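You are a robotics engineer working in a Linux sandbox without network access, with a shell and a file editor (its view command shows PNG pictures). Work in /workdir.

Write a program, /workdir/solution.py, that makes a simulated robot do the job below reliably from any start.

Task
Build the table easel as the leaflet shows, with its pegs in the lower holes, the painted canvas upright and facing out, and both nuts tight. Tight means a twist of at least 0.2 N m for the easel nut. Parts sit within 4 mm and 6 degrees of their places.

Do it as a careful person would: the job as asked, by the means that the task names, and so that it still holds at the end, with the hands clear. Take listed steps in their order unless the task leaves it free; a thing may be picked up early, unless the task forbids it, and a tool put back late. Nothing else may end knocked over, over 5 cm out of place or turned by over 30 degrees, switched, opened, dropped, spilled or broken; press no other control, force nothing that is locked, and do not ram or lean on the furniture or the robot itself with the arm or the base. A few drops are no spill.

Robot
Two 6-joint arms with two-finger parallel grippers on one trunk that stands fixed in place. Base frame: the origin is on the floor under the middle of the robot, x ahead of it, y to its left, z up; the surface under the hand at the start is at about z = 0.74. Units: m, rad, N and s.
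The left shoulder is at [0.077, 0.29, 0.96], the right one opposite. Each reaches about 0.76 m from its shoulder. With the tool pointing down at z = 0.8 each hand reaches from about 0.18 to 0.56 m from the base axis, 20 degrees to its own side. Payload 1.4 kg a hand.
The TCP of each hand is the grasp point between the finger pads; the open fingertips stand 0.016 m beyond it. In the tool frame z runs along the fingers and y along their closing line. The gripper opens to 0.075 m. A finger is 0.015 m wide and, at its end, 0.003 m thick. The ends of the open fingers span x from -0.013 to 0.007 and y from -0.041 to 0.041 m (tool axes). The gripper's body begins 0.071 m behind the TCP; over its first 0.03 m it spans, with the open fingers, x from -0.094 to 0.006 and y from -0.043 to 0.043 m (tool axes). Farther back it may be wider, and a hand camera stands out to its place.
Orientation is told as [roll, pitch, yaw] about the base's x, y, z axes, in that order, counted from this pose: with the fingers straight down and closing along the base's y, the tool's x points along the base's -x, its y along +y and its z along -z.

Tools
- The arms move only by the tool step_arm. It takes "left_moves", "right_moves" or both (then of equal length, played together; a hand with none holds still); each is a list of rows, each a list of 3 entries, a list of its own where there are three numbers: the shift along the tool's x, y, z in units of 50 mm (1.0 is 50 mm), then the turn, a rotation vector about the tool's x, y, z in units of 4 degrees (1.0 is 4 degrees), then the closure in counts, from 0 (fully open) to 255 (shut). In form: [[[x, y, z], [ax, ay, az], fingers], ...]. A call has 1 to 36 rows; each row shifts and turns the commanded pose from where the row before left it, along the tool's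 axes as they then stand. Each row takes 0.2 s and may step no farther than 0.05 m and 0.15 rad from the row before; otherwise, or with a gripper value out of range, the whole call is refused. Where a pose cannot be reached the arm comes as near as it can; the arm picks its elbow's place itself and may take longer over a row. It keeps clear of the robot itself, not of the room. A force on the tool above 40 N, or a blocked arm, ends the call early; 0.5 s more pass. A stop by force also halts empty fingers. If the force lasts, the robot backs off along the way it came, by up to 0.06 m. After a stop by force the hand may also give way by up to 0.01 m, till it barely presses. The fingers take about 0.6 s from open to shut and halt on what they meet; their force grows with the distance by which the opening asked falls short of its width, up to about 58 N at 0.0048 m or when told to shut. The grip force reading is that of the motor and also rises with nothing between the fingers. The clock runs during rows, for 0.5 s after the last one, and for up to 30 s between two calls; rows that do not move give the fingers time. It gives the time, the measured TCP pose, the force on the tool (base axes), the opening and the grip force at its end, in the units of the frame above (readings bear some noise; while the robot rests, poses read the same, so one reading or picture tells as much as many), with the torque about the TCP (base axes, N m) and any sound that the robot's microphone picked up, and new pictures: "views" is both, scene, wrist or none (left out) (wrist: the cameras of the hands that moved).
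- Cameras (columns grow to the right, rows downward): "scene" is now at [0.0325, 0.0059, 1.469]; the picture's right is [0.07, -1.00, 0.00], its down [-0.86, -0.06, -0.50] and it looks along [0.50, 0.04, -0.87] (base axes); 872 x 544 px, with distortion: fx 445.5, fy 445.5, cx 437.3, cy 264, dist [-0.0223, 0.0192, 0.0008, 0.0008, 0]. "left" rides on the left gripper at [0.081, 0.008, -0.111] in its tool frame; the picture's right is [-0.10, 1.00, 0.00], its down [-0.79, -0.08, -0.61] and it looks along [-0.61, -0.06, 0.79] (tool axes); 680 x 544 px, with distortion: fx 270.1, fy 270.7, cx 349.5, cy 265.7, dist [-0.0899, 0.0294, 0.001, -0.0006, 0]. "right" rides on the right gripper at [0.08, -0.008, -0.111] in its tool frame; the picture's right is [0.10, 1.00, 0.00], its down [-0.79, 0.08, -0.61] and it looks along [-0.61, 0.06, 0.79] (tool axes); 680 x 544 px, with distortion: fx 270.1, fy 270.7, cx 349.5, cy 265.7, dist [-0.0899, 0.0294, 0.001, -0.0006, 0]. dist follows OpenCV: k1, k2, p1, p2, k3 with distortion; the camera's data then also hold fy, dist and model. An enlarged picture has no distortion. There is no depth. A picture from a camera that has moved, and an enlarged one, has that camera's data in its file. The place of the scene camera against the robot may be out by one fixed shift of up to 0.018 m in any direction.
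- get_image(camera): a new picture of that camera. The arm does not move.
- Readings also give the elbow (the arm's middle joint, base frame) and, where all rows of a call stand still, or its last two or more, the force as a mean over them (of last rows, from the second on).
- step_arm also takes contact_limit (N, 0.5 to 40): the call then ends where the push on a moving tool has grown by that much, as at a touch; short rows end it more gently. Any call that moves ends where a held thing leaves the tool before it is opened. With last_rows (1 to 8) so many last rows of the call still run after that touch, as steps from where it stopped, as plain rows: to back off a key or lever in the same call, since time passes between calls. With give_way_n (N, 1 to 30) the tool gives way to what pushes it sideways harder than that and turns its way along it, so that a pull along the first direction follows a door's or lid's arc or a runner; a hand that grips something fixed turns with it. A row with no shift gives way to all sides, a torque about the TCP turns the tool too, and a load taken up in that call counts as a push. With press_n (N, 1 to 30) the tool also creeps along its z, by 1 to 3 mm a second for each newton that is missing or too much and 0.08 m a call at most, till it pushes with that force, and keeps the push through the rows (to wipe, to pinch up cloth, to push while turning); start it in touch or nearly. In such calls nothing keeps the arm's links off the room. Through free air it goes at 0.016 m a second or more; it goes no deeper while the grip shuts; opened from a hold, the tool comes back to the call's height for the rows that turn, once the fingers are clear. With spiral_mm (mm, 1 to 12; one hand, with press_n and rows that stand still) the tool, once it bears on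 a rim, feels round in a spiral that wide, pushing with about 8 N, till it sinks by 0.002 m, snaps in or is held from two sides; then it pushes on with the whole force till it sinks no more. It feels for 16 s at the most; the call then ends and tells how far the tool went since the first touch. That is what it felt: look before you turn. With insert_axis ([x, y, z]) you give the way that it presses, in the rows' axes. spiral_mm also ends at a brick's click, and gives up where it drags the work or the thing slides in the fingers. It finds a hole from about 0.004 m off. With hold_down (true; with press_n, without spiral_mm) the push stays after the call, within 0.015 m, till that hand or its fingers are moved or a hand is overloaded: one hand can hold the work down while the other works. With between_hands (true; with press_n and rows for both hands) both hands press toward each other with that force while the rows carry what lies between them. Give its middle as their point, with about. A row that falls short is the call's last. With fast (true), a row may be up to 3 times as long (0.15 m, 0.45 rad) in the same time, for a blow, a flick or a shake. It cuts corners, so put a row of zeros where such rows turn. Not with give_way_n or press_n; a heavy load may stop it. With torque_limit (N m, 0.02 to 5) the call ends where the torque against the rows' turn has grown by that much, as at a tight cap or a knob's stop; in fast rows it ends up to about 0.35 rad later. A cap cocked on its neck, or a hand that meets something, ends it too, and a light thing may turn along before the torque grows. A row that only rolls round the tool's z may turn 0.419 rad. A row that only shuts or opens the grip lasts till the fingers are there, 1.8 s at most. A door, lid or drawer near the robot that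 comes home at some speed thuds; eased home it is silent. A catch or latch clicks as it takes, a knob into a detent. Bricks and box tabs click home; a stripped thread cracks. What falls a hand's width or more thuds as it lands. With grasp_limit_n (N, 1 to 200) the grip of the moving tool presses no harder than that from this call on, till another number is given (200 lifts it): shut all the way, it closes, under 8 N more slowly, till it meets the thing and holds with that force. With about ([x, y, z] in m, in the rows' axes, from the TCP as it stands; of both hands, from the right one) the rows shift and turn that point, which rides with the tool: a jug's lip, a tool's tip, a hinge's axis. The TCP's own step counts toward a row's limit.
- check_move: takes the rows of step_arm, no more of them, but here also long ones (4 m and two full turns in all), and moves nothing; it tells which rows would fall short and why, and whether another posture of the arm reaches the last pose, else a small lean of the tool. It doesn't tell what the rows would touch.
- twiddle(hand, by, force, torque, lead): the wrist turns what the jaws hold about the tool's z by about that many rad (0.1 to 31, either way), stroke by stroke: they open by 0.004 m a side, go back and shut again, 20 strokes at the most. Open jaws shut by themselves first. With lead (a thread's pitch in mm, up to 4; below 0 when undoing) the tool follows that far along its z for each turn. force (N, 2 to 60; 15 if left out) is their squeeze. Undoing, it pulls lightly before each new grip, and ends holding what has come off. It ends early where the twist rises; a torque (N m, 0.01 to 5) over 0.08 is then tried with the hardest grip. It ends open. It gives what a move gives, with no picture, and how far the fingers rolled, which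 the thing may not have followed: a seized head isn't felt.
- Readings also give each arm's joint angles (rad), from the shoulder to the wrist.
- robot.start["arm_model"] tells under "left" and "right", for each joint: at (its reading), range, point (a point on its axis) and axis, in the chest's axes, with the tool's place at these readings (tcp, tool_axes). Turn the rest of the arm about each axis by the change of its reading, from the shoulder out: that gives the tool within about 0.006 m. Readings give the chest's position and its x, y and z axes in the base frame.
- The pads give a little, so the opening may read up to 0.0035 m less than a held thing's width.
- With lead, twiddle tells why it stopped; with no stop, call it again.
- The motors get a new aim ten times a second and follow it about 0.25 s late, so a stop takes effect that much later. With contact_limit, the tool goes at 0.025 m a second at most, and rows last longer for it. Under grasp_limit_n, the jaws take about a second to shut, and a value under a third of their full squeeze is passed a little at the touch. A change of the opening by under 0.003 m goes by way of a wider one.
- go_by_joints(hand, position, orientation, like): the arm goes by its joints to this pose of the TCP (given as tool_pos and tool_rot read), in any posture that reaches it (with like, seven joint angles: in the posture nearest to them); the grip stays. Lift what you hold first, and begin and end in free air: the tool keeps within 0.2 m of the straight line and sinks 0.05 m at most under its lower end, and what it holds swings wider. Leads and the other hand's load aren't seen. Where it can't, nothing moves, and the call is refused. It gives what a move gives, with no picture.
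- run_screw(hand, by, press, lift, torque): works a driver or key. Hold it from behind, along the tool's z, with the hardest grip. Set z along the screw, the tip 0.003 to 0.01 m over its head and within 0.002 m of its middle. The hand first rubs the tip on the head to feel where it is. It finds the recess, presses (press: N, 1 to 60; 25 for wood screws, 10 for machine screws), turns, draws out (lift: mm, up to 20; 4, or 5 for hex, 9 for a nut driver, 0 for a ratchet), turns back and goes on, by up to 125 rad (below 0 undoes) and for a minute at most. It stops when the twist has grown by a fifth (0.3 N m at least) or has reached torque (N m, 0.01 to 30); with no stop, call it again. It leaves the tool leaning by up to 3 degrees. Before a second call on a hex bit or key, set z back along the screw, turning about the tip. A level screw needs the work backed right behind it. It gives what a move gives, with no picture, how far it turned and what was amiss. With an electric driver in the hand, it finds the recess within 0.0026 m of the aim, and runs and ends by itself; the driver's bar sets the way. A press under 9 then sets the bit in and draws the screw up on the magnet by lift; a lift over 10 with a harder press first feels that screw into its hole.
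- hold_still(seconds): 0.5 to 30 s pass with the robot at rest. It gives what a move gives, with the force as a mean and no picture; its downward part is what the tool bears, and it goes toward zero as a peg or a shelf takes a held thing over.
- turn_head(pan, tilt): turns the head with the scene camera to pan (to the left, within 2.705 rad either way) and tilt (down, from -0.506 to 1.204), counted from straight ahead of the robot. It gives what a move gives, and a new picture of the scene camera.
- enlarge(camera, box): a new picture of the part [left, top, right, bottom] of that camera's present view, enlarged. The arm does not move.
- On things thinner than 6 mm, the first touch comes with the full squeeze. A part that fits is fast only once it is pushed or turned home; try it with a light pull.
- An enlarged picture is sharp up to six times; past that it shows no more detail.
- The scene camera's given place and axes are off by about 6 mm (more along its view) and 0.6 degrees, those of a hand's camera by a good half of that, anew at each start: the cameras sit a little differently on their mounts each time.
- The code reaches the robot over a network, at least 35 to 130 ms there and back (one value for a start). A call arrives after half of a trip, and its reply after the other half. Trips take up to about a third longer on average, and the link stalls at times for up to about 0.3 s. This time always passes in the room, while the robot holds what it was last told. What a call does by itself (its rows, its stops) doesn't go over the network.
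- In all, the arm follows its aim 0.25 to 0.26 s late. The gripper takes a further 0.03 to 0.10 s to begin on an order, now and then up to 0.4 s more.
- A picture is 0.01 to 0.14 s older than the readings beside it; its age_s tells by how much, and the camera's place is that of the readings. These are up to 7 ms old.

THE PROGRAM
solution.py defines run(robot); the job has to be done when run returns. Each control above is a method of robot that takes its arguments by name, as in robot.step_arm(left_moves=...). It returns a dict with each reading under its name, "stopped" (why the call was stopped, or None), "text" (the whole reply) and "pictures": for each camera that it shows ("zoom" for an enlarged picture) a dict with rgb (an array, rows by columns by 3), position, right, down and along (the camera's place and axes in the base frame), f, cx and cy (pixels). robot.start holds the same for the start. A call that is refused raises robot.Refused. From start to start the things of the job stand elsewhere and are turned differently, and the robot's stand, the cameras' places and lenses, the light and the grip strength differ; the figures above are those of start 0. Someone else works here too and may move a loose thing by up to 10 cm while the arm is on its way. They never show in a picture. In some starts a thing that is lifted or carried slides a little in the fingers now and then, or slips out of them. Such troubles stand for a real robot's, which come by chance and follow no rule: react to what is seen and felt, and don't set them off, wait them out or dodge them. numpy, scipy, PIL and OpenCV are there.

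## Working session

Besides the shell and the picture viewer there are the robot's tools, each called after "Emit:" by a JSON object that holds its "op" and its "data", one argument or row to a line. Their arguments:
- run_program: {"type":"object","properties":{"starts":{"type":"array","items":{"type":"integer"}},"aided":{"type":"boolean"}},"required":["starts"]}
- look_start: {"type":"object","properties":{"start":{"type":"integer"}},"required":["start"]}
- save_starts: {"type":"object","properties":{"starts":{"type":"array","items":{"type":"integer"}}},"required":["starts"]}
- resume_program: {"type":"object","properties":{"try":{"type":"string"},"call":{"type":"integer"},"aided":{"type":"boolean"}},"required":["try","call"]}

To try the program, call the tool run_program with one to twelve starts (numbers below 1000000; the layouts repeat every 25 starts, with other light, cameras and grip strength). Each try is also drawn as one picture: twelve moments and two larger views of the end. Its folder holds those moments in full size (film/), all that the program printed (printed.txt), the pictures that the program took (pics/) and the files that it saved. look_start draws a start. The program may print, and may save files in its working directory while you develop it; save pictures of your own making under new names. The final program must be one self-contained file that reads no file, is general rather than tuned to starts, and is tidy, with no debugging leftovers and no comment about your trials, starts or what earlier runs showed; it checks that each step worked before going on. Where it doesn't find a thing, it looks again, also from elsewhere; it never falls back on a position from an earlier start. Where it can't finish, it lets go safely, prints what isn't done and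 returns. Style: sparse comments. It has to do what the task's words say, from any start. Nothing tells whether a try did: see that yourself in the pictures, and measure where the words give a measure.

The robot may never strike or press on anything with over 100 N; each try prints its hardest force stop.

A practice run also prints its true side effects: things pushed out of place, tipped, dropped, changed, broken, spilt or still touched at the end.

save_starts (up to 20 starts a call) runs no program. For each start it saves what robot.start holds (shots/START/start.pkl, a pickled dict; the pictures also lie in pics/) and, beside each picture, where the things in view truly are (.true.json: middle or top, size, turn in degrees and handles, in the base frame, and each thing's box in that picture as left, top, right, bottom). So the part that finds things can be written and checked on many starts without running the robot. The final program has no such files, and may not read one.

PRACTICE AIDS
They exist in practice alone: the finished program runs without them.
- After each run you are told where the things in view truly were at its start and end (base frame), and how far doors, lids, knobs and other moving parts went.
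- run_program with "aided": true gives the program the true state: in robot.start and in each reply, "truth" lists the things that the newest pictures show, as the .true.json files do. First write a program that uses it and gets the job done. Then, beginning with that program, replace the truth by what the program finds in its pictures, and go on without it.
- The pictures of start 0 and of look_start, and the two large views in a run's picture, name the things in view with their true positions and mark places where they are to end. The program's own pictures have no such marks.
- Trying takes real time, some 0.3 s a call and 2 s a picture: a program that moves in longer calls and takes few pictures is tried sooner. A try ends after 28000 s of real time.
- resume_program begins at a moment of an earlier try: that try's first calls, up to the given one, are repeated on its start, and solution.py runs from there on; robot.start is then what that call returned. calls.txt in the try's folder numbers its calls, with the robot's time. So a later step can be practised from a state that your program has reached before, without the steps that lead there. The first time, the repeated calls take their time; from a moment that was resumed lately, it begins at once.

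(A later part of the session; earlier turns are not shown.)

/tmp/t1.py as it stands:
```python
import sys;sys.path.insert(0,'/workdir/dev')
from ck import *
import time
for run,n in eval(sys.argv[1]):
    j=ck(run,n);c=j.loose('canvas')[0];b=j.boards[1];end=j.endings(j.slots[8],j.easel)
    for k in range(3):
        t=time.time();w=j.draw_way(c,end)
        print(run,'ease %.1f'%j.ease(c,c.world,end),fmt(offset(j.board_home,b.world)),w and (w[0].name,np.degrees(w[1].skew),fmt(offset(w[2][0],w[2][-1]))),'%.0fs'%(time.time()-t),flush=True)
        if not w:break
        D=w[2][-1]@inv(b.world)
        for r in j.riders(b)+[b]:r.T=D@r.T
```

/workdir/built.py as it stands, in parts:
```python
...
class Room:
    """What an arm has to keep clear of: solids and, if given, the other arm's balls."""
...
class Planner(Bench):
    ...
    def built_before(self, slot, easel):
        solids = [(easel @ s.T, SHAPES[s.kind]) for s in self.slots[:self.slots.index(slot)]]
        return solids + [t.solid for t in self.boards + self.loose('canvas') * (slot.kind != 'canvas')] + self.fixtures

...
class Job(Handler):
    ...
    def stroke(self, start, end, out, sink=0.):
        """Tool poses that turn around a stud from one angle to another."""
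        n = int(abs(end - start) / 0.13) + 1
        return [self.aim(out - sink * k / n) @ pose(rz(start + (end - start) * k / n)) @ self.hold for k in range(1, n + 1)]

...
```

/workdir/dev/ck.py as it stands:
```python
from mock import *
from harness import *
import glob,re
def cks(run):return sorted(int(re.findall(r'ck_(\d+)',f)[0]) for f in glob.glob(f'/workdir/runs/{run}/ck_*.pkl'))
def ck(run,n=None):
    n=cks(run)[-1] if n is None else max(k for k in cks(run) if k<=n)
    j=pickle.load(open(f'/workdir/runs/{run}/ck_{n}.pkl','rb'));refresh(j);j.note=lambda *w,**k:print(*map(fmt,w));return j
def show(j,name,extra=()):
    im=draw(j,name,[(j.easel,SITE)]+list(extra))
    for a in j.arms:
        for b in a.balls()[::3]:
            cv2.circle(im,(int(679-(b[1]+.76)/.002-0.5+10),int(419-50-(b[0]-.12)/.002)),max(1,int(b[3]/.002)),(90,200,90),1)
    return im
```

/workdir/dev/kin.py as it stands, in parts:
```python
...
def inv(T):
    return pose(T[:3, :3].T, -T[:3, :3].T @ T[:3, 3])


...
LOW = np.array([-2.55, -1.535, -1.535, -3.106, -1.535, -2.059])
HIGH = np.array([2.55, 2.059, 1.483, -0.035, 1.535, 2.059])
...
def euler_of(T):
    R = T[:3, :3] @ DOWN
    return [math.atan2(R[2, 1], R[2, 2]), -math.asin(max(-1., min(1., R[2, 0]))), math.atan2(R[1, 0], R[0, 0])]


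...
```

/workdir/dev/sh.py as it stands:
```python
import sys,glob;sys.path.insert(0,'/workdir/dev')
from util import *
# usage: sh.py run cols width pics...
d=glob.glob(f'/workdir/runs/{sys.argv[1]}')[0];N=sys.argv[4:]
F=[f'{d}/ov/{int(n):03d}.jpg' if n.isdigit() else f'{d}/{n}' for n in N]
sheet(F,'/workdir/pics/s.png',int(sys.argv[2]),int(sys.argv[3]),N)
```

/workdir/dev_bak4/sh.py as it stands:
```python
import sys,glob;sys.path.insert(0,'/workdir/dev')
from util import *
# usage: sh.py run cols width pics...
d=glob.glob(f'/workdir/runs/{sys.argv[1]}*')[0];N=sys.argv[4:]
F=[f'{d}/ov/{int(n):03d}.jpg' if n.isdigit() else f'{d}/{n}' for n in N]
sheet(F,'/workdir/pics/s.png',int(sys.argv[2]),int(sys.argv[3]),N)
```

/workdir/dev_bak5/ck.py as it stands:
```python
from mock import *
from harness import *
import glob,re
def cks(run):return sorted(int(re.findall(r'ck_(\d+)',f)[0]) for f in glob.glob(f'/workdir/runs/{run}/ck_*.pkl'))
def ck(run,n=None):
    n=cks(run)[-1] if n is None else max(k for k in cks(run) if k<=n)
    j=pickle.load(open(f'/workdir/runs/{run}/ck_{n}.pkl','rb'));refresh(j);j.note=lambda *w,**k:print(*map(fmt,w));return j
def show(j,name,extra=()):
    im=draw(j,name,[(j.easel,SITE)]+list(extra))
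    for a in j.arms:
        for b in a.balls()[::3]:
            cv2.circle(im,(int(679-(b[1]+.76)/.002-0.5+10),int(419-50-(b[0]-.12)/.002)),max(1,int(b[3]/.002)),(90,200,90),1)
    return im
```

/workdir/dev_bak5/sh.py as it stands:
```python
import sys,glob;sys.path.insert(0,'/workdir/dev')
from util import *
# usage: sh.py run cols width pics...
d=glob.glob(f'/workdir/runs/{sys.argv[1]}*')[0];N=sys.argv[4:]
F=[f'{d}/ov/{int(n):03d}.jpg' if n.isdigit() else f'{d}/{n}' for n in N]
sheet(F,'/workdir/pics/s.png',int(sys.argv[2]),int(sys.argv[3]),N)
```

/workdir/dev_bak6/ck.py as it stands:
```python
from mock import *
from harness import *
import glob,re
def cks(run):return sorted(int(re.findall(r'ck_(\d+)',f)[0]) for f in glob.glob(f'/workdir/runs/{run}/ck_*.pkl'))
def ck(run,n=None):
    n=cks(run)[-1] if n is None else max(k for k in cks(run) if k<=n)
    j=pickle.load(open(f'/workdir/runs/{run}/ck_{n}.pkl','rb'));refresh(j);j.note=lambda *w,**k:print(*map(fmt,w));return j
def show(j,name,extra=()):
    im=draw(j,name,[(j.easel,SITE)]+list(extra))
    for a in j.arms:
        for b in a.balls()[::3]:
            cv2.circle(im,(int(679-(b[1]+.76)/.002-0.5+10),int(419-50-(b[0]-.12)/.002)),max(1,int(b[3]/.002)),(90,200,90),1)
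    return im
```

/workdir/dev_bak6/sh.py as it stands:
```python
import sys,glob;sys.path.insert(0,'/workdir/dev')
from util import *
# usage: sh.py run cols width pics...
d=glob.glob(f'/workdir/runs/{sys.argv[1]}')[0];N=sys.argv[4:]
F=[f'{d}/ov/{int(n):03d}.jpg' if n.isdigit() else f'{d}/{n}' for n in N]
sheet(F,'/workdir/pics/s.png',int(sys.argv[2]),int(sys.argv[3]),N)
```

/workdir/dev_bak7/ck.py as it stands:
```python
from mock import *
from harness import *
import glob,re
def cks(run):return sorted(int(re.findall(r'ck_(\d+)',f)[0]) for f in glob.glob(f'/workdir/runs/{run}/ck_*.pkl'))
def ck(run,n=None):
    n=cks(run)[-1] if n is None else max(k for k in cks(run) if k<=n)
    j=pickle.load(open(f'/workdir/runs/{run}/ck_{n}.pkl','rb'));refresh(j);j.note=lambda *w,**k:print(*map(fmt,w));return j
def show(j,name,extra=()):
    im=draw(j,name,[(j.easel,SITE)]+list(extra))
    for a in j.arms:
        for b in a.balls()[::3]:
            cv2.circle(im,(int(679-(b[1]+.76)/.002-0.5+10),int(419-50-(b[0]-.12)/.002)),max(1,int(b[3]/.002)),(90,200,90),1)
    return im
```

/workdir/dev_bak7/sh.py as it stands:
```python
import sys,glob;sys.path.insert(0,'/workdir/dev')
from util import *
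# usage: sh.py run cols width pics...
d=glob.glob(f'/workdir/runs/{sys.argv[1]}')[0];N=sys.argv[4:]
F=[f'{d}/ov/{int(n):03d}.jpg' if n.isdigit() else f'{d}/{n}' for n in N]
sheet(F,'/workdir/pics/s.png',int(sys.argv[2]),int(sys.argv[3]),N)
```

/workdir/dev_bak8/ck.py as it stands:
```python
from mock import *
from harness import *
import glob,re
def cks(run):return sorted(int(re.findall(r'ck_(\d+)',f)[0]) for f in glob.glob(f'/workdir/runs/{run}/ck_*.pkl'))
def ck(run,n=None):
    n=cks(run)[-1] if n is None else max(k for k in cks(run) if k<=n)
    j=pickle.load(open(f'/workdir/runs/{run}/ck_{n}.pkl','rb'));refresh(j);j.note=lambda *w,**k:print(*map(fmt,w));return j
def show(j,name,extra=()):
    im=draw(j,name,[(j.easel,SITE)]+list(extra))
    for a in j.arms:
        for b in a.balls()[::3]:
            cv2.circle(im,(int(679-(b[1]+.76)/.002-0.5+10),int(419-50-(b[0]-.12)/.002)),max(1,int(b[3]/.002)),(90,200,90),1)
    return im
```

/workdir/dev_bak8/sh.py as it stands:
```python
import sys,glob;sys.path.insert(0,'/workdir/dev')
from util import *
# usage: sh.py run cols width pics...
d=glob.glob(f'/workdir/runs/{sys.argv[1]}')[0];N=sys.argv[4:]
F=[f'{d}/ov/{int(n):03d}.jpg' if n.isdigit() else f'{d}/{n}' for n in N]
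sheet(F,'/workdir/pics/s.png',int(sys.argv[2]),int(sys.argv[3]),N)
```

```bash
cd /workdir/dev; export OMP_NUM_THREADS=1 OPENBLAS_NUM_THREADS=1; sed -n 60,94p kin.py; cat > /tmp/a.py <<'E'
from ck import *
j=ck('042_start104',826)
arm=j.arms[0];slot=j.slot;nut=arm.held
high, low = slot.arc(Room(arm, j.built_before(slot, j.easel)), j.aim(), inv(nut.T), 0.036)
print(high,low);span=min(high-low-.15,3.3)
j.hold=inv(nut.T)
P=j.stroke(0,-span,0.006)
path=arm.path(P)
for T,q in zip(P,path):print(np.round(q-arm.zero.q,3),np.round(T[:3,3],3),np.round(euler_of(T),2))
print(LOW,HIGH)
E
python /tmp/a.py 2>&1 || PYTHONPATH=. python /tmp/a.py; grep -h "joints allow" ../runs/042_start104/replies.txt | sort | uniq -c | sort -rn | head -5
```

```text
def yaw_of(T):
    return math.atan2(T[1, 0], T[0, 0])


def gap(A, B):
    return np.linalg.norm(A[:3, 3] - B[:3, 3]), np.linalg.norm(rotvec(A[:3, :3].T @ B[:3, :3]))


def blend(A, B, t):
    return pose(A[:3, :3] @ rot(t * rotvec(A[:3, :3].T @ B[:3, :3])), A[:3, 3] + t * (B[:3, 3] - A[:3, 3]))


SIDE = {'left': 1, 'right': -1}
UPPER, FORE, FORE_UP, WRIST, HAND, CRANK = 0.264, 0.245, 0.06, 0.074, 0.1663, 0.044
LOW = np.array([-2.55, -1.535, -1.535, -3.106, -1.535, -2.059])
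HIGH = np.array([2.55, 2.059, 1.483, -0.035, 1.535, 2.059])


def chain(side, q):
    """Tool pose, a point on each joint's axis, and the axes."""
    R1 = rz(q[0])
    p1 = np.array([0.06, 0.3 * side, 0.92])
    p2 = p1 + R1 @ (0.02, 0, 0.04)
    R2 = R1 @ ry(q[1])
    p3 = p2 + R2[:, 2] * UPPER
    R3 = R2 @ ry(q[2])
    p4 = p3 + R3 @ (FORE, 0, FORE_UP)
    R4 = R3 @ ry(q[3])
    p5 = p4 - R4[:, 2] * WRIST
    R6 = R4 @ rx(q[4]) @ rz(q[5])
    T = pose(R6 @ DOWN, p5 - R6 @ (CRANK, 0, HAND))
    return T, np.array([p1, p2, p3, p4, p5, p5]), np.array([EZ, R1[:, 1], R1[:, 1], R1[:, 1], R4[:, 0], R6[:, 2]])


Traceback (most recent call last):
  File "/tmp/a.py", line 1, in <module>
    from ck import *
ModuleNotFoundError: No module named 'ck'
     52 left joints allow a turn about the tool's z of: [3.316, -0.873]
     29 left joints allow a turn about the tool's z of: [3.142, -1.047]
     22 left joints allow a turn about the tool's z of: [0.524, -3.665]
     19 left joints allow a turn about the tool's z of: [1.396, -2.793]
     19 left joints allow a turn about the tool's z of: [0.349, -3.84]Traceback (most recent call last):
  File "/tmp/a.py", line 1, in <module>
    from ck import *
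  File "/workdir/dev/ck.py", line 1, in <module>
    from mock import *
  File "/tmp/mock.py", line 3, in <module>
    from kin import *
  File "/workdir/dev/kin.py", line 3, in <module>
    import cv2
ModuleNotFoundError: No module named 'cv2'
```

```bash
cd /workdir/dev; export OMP_NUM_THREADS=1 OPENBLAS_NUM_THREADS=1; mv /tmp/a.py t1.py; python t1.py
```

```text
6.632251157578452 3.665191429188092
[-0.452  0.437 -0.38  -0.48   0.214  1.079] [0.476 0.115 1.011] [-0.23 -0.39  0.7 ]
[-0.446  0.405 -0.324 -0.548  0.183  0.946] [0.476 0.116 1.011] [-0.24 -0.41  0.58]
[-0.438  0.377 -0.276 -0.609  0.146  0.814] [0.475 0.117 1.011] [-0.24 -0.44  0.45]
[-0.429  0.354 -0.235 -0.662  0.104  0.684] [0.475 0.118 1.01 ] [-0.23 -0.47  0.33]
[-0.42   0.335 -0.202 -0.706  0.056  0.556] [0.475 0.119 1.01 ] [-0.22 -0.49  0.2 ]
[-0.409  0.32  -0.175 -0.741  0.005  0.428] [0.475 0.12  1.01 ] [-0.21 -0.52  0.07]
[-0.398  0.31  -0.156 -0.767 -0.05   0.301] [0.475 0.122 1.01 ] [-0.2  -0.54 -0.07]
[-0.387  0.305 -0.145 -0.783 -0.106  0.175] [0.475 0.123 1.01 ] [-0.18 -0.56 -0.2 ]
[-0.375  0.304 -0.141 -0.79  -0.164  0.048] [0.476 0.124 1.009] [-0.15 -0.58 -0.34]
[-0.364  0.307 -0.144 -0.786 -0.221 -0.079] [0.476 0.125 1.009] [-0.13 -0.6  -0.48]
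[-0.353  0.315 -0.155 -0.772 -0.278 -0.208] [0.477 0.126 1.009] [-0.1  -0.61 -0.62]
[-0.342  0.328 -0.173 -0.748 -0.333 -0.339] [0.478 0.127 1.009] [-0.07 -0.62 -0.76]
[-0.332  0.345 -0.199 -0.713 -0.384 -0.473] [0.479 0.127 1.009] [-0.04 -0.62 -0.91]
[-0.323  0.367 -0.234 -0.667 -0.432 -0.61 ] [0.48  0.128 1.009] [-0.   -0.63 -1.05]
[-0.316  0.393 -0.276 -0.611 -0.475 -0.75 ] [0.481 0.128 1.009] [ 0.03 -0.62 -1.2 ]
[-0.309  0.424 -0.326 -0.546 -0.511 -0.893] [0.482 0.129 1.009] [ 0.06 -0.62 -1.34]
[-0.304  0.46  -0.385 -0.471 -0.541 -1.04 ] [0.483 0.129 1.009] [ 0.09 -0.61 -1.48]
[-0.3    0.501 -0.452 -0.388 -0.564 -1.189] [0.484 0.129 1.009] [ 0.12 -0.59 -1.63]
[-0.298  0.546 -0.528 -0.298 -0.578 -1.339] [0.485 0.129 1.009] [ 0.15 -0.58 -1.77]
[-0.297  0.596 -0.613 -0.202 -0.585 -1.489] [0.486 0.129 1.01 ] [ 0.17 -0.56 -1.9 ]
[-0.297  0.651 -0.708 -0.101 -0.584 -1.638] [0.487 0.129 1.01 ] [ 0.19 -0.54 -2.04]
[-0.299  0.712 -0.817  0.005 -0.575 -1.785] [0.488 0.128 1.01 ] [ 0.2  -0.51 -2.17]
[-2.55  -1.535 -1.535 -3.106 -1.535 -2.059] [ 2.55   2.059  1.483 -0.035  1.535  2.059]
```

```bash
cd /workdir/runs; awk '$1>=862 && $1<=903' 042_start102/all.txt | cut -c1-130; awk '/^--- 8(7[4-9]|8[0-9]|9[0-9]) /{c=$2; k=$3} /^left_joint/{if(c)print c,k,$0; c=0} /^--- 900 /{exit}' 042_start102/replies.txt
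```

```text
863 1316s   pic 220 nut OK n120 q0.96 c0.6 [-1.4 -0.0 0.5|0.0 0.3 0.0]
863 1316s   pic 220 upright OK n22 q0.85 c0.3 [-0.1 -0.1 0.4|0.0 0.0 -0.0]
864 1316s   pic 221 nut OK n73 q0.78 c2.8 [0.8 -4.2 0.3|-0.4 -0.2 0.0]
864 1316s   pic 221 upright BAD n30 q0.86 c22.5 [-0.1 3.1 -2.1|0.3 -0.6 0.1]
864 1316s seen [1.1 2.4 8.5|0.3 0.3 0.1] 0
868 1319s   pic 222 nut OK n119 q0.98 c0.5 [-1.4 -0.0 0.6|0.1 0.2 0.0]
868 1319s   pic 222 upright BAD n33 q0.70 c0.5 [-0.1 0.0 -0.3|-0.1 0.1 -0.0]
869 1319s   pic 223 nut OK n68 q0.81 c6.0 [-1.0 0.0 -0.5|-0.2 -0.6 -0.1]
869 1319s   pic 223 upright OK n30 q0.85 c15.5 [-0.1 2.2 -1.2|0.2 -0.7 0.1]
869 1319s seen [-0.5 -0.4 12.1|-0.1 0.3 -0.5] 0
873 1324s shove 6.1 1.5 0 [0.7 0.5 6.8|0.0 -0.2 0.1] [0.8 0.8 3.2]
876 1328s   pic 224 nut OK n121 q0.98 c1.1 [-1.6 -0.1 0.4|0.0 0.6 -0.0]
876 1328s   pic 224 head BAD n255 q0.69 c6.5 [-1.1 0.5 4.0|1.7 -0.0 0.4]
876 1328s   pic 224 upright OK n38 q0.90 c3.4 [-0.1 0.0 0.1|-0.1 0.1 -3.3]
877 1328s   pic 225 nut OK n39 q0.92 c1.5 [-0.7 -0.1 -0.2|0.1 -0.1 0.0]
877 1328s   pic 225 head OK n100 q0.88 c4.6 [1.8 -0.9 -5.0|0.4 -0.1 0.9]
878 1328s   pic 226 nut OK n133 q0.94 c1.0 [1.2 0.9 0.6|0.0 -0.4 -0.0]
878 1328s   pic 226 head BAD n228 q0.58 c42.1 [-1.3 -0.6 6.4|3.7 -0.1 0.2]
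878 1328s   pic 226 upright BAD n32 q0.69 c0.1 [-0.1 -0.3 -0.0|-0.1 0.0 -0.0]
878 1328s height [59.0319  0.3911 24.2479] [ 0.156  -0.2678  9.7969] 3 0
878 1328s pulled 0.0045 [0.2 -0.3 8.0|-0.4 0.5 -108.9] [-3.7 -0.5 -2.2]
882 1335s   pic 227 nut OK n120 q0.97 c1.3 [-1.3 -0.1 0.4|-0.0 0.6 -0.0]
882 1335s   pic 227 upright OK n20 q0.79 c0.3 [0.0 -0.1 -0.4|-0.1 -0.0 0.0]
883 1335s   pic 228 nut OK n71 q0.89 c1.1 [0.3 -3.1 0.6|-0.2 0.1 -0.0]
883 1335s   pic 228 upright OK n33 q0.77 c0.7 [-0.1 -0.9 0.3|-0.1 0.2 -0.0]
883 1335s seen [0.0 1.0 9.0|0.5 0.5 0.2] 0
888 1339s   pic 229 nut OK n121 q0.97 c0.5 [-1.2 -0.0 0.4|-0.0 0.4 0.0]
889 1339s   pic 230 nut OK n72 q0.89 c3.9 [0.6 -3.7 1.2|-0.3 -0.2 -0.0]
889 1339s   pic 230 upright OK n27 q0.76 c0.4 [-0.1 -0.1 0.2|0.1 -0.0 -0.0]
889 1339s seen [-0.3 1.6 8.6|0.5 0.5 0.3] 0
894 1343s   pic 231 nut OK n121 q0.97 c0.6 [-1.2 -0.0 0.4|0.0 0.4 0.0]
894 1343s   pic 231 upright OK n20 q0.83 c0.8 [0.1 -0.3 -0.5|-0.1 -0.0 -0.0]
895 1343s   pic 232 nut OK n72 q0.92 c9.3 [-0.1 -3.1 0.3|-0.0 -0.0 -0.0]
895 1343s   pic 232 upright OK n34 q0.74 c1.1 [-0.0 -0.6 0.2|-0.1 -0.1 -0.0]
895 1343s seen [-0.3 1.4 9.0|0.3 0.4 -0.2] 0
900 1347s   pic 233 nut OK n121 q0.97 c0.3 [-1.1 -0.0 0.4|0.0 0.2 -0.0]
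901 1347s   pic 234 nut OK n75 q0.91 c1.0 [0.7 -3.3 0.6|-0.1 -0.3 -0.0]
901 1347s   pic 234 upright OK n34 q0.74 c3.2 [0.2 -0.5 0.3|-0.0 -0.2 -0.0]
901 1347s seen [-0.7 1.3 8.9|0.3 0.5 -0.2] 0
874 step_arm left_joint angles: [0.295, 0.703, 0.0, 0.892, 1.199, 0.824, -1.052]
875 step_arm left_joint angles: [0.295, 0.733, 0.0, 0.833, 1.243, 0.826, -1.066]
879 step_arm left_joint angles: [0.553, 0.599, 0.0, 1.011, 1.084, 1.948, 0.908]
880 go_by_joints left_joint angles: [0.553, 0.606, 0.0, 1.0, 1.091, 1.948, 0.908]
881 step_arm left_joint angles: [0.553, 0.606, 0.0, 0.997, 1.096, 1.946, 0.913]
884 step_arm left_joint angles: [0.553, 0.606, 0.0, 0.998, 1.094, 1.948, 0.911]
885 go_by_joints left_joint angles: [0.553, 0.602, 0.0, 1.002, 1.093, 1.948, 0.911]
886 step_arm left_joint angles: [0.552, 0.604, 0.0, 1.002, 1.093, 1.948, 0.911]
887 go_by_joints left_joint angles: [0.552, 0.604, 0.0, 1.002, 1.093, 1.948, 0.911]
890 step_arm left_joint angles: [0.552, 0.59, 0.0, 1.026, 1.075, 1.946, 0.908]
891 go_by_joints left_joint angles: [0.55, 0.592, 0.0, 1.025, 1.075, 1.946, 0.906]
892 step_arm left_joint angles: [0.552, 0.595, 0.0, 1.018, 1.08, 1.946, 0.908]
893 go_by_joints left_joint angles: [0.552, 0.595, 0.0, 1.016, 1.08, 1.946, 0.908]
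896 step_arm left_joint angles: [0.553, 0.593, 0.0, 1.019, 1.079, 1.948, 0.909]
897 go_by_joints left_joint angles: [0.553, 0.595, 0.0, 1.018, 1.08, 1.948, 0.909]
898 step_arm left_joint angles: [0.555, 0.593, 0.0, 1.018, 1.08, 1.948, 0.909]
899 go_by_joints left_joint angles: [0.555, 0.595, 0.0, 1.018, 1.082, 1.948, 0.909]
```

```bash
cd /workdir; python dev/sh.py 042_start102 3 560 222 223 224 225 226 228
```

```text
(no output)
```

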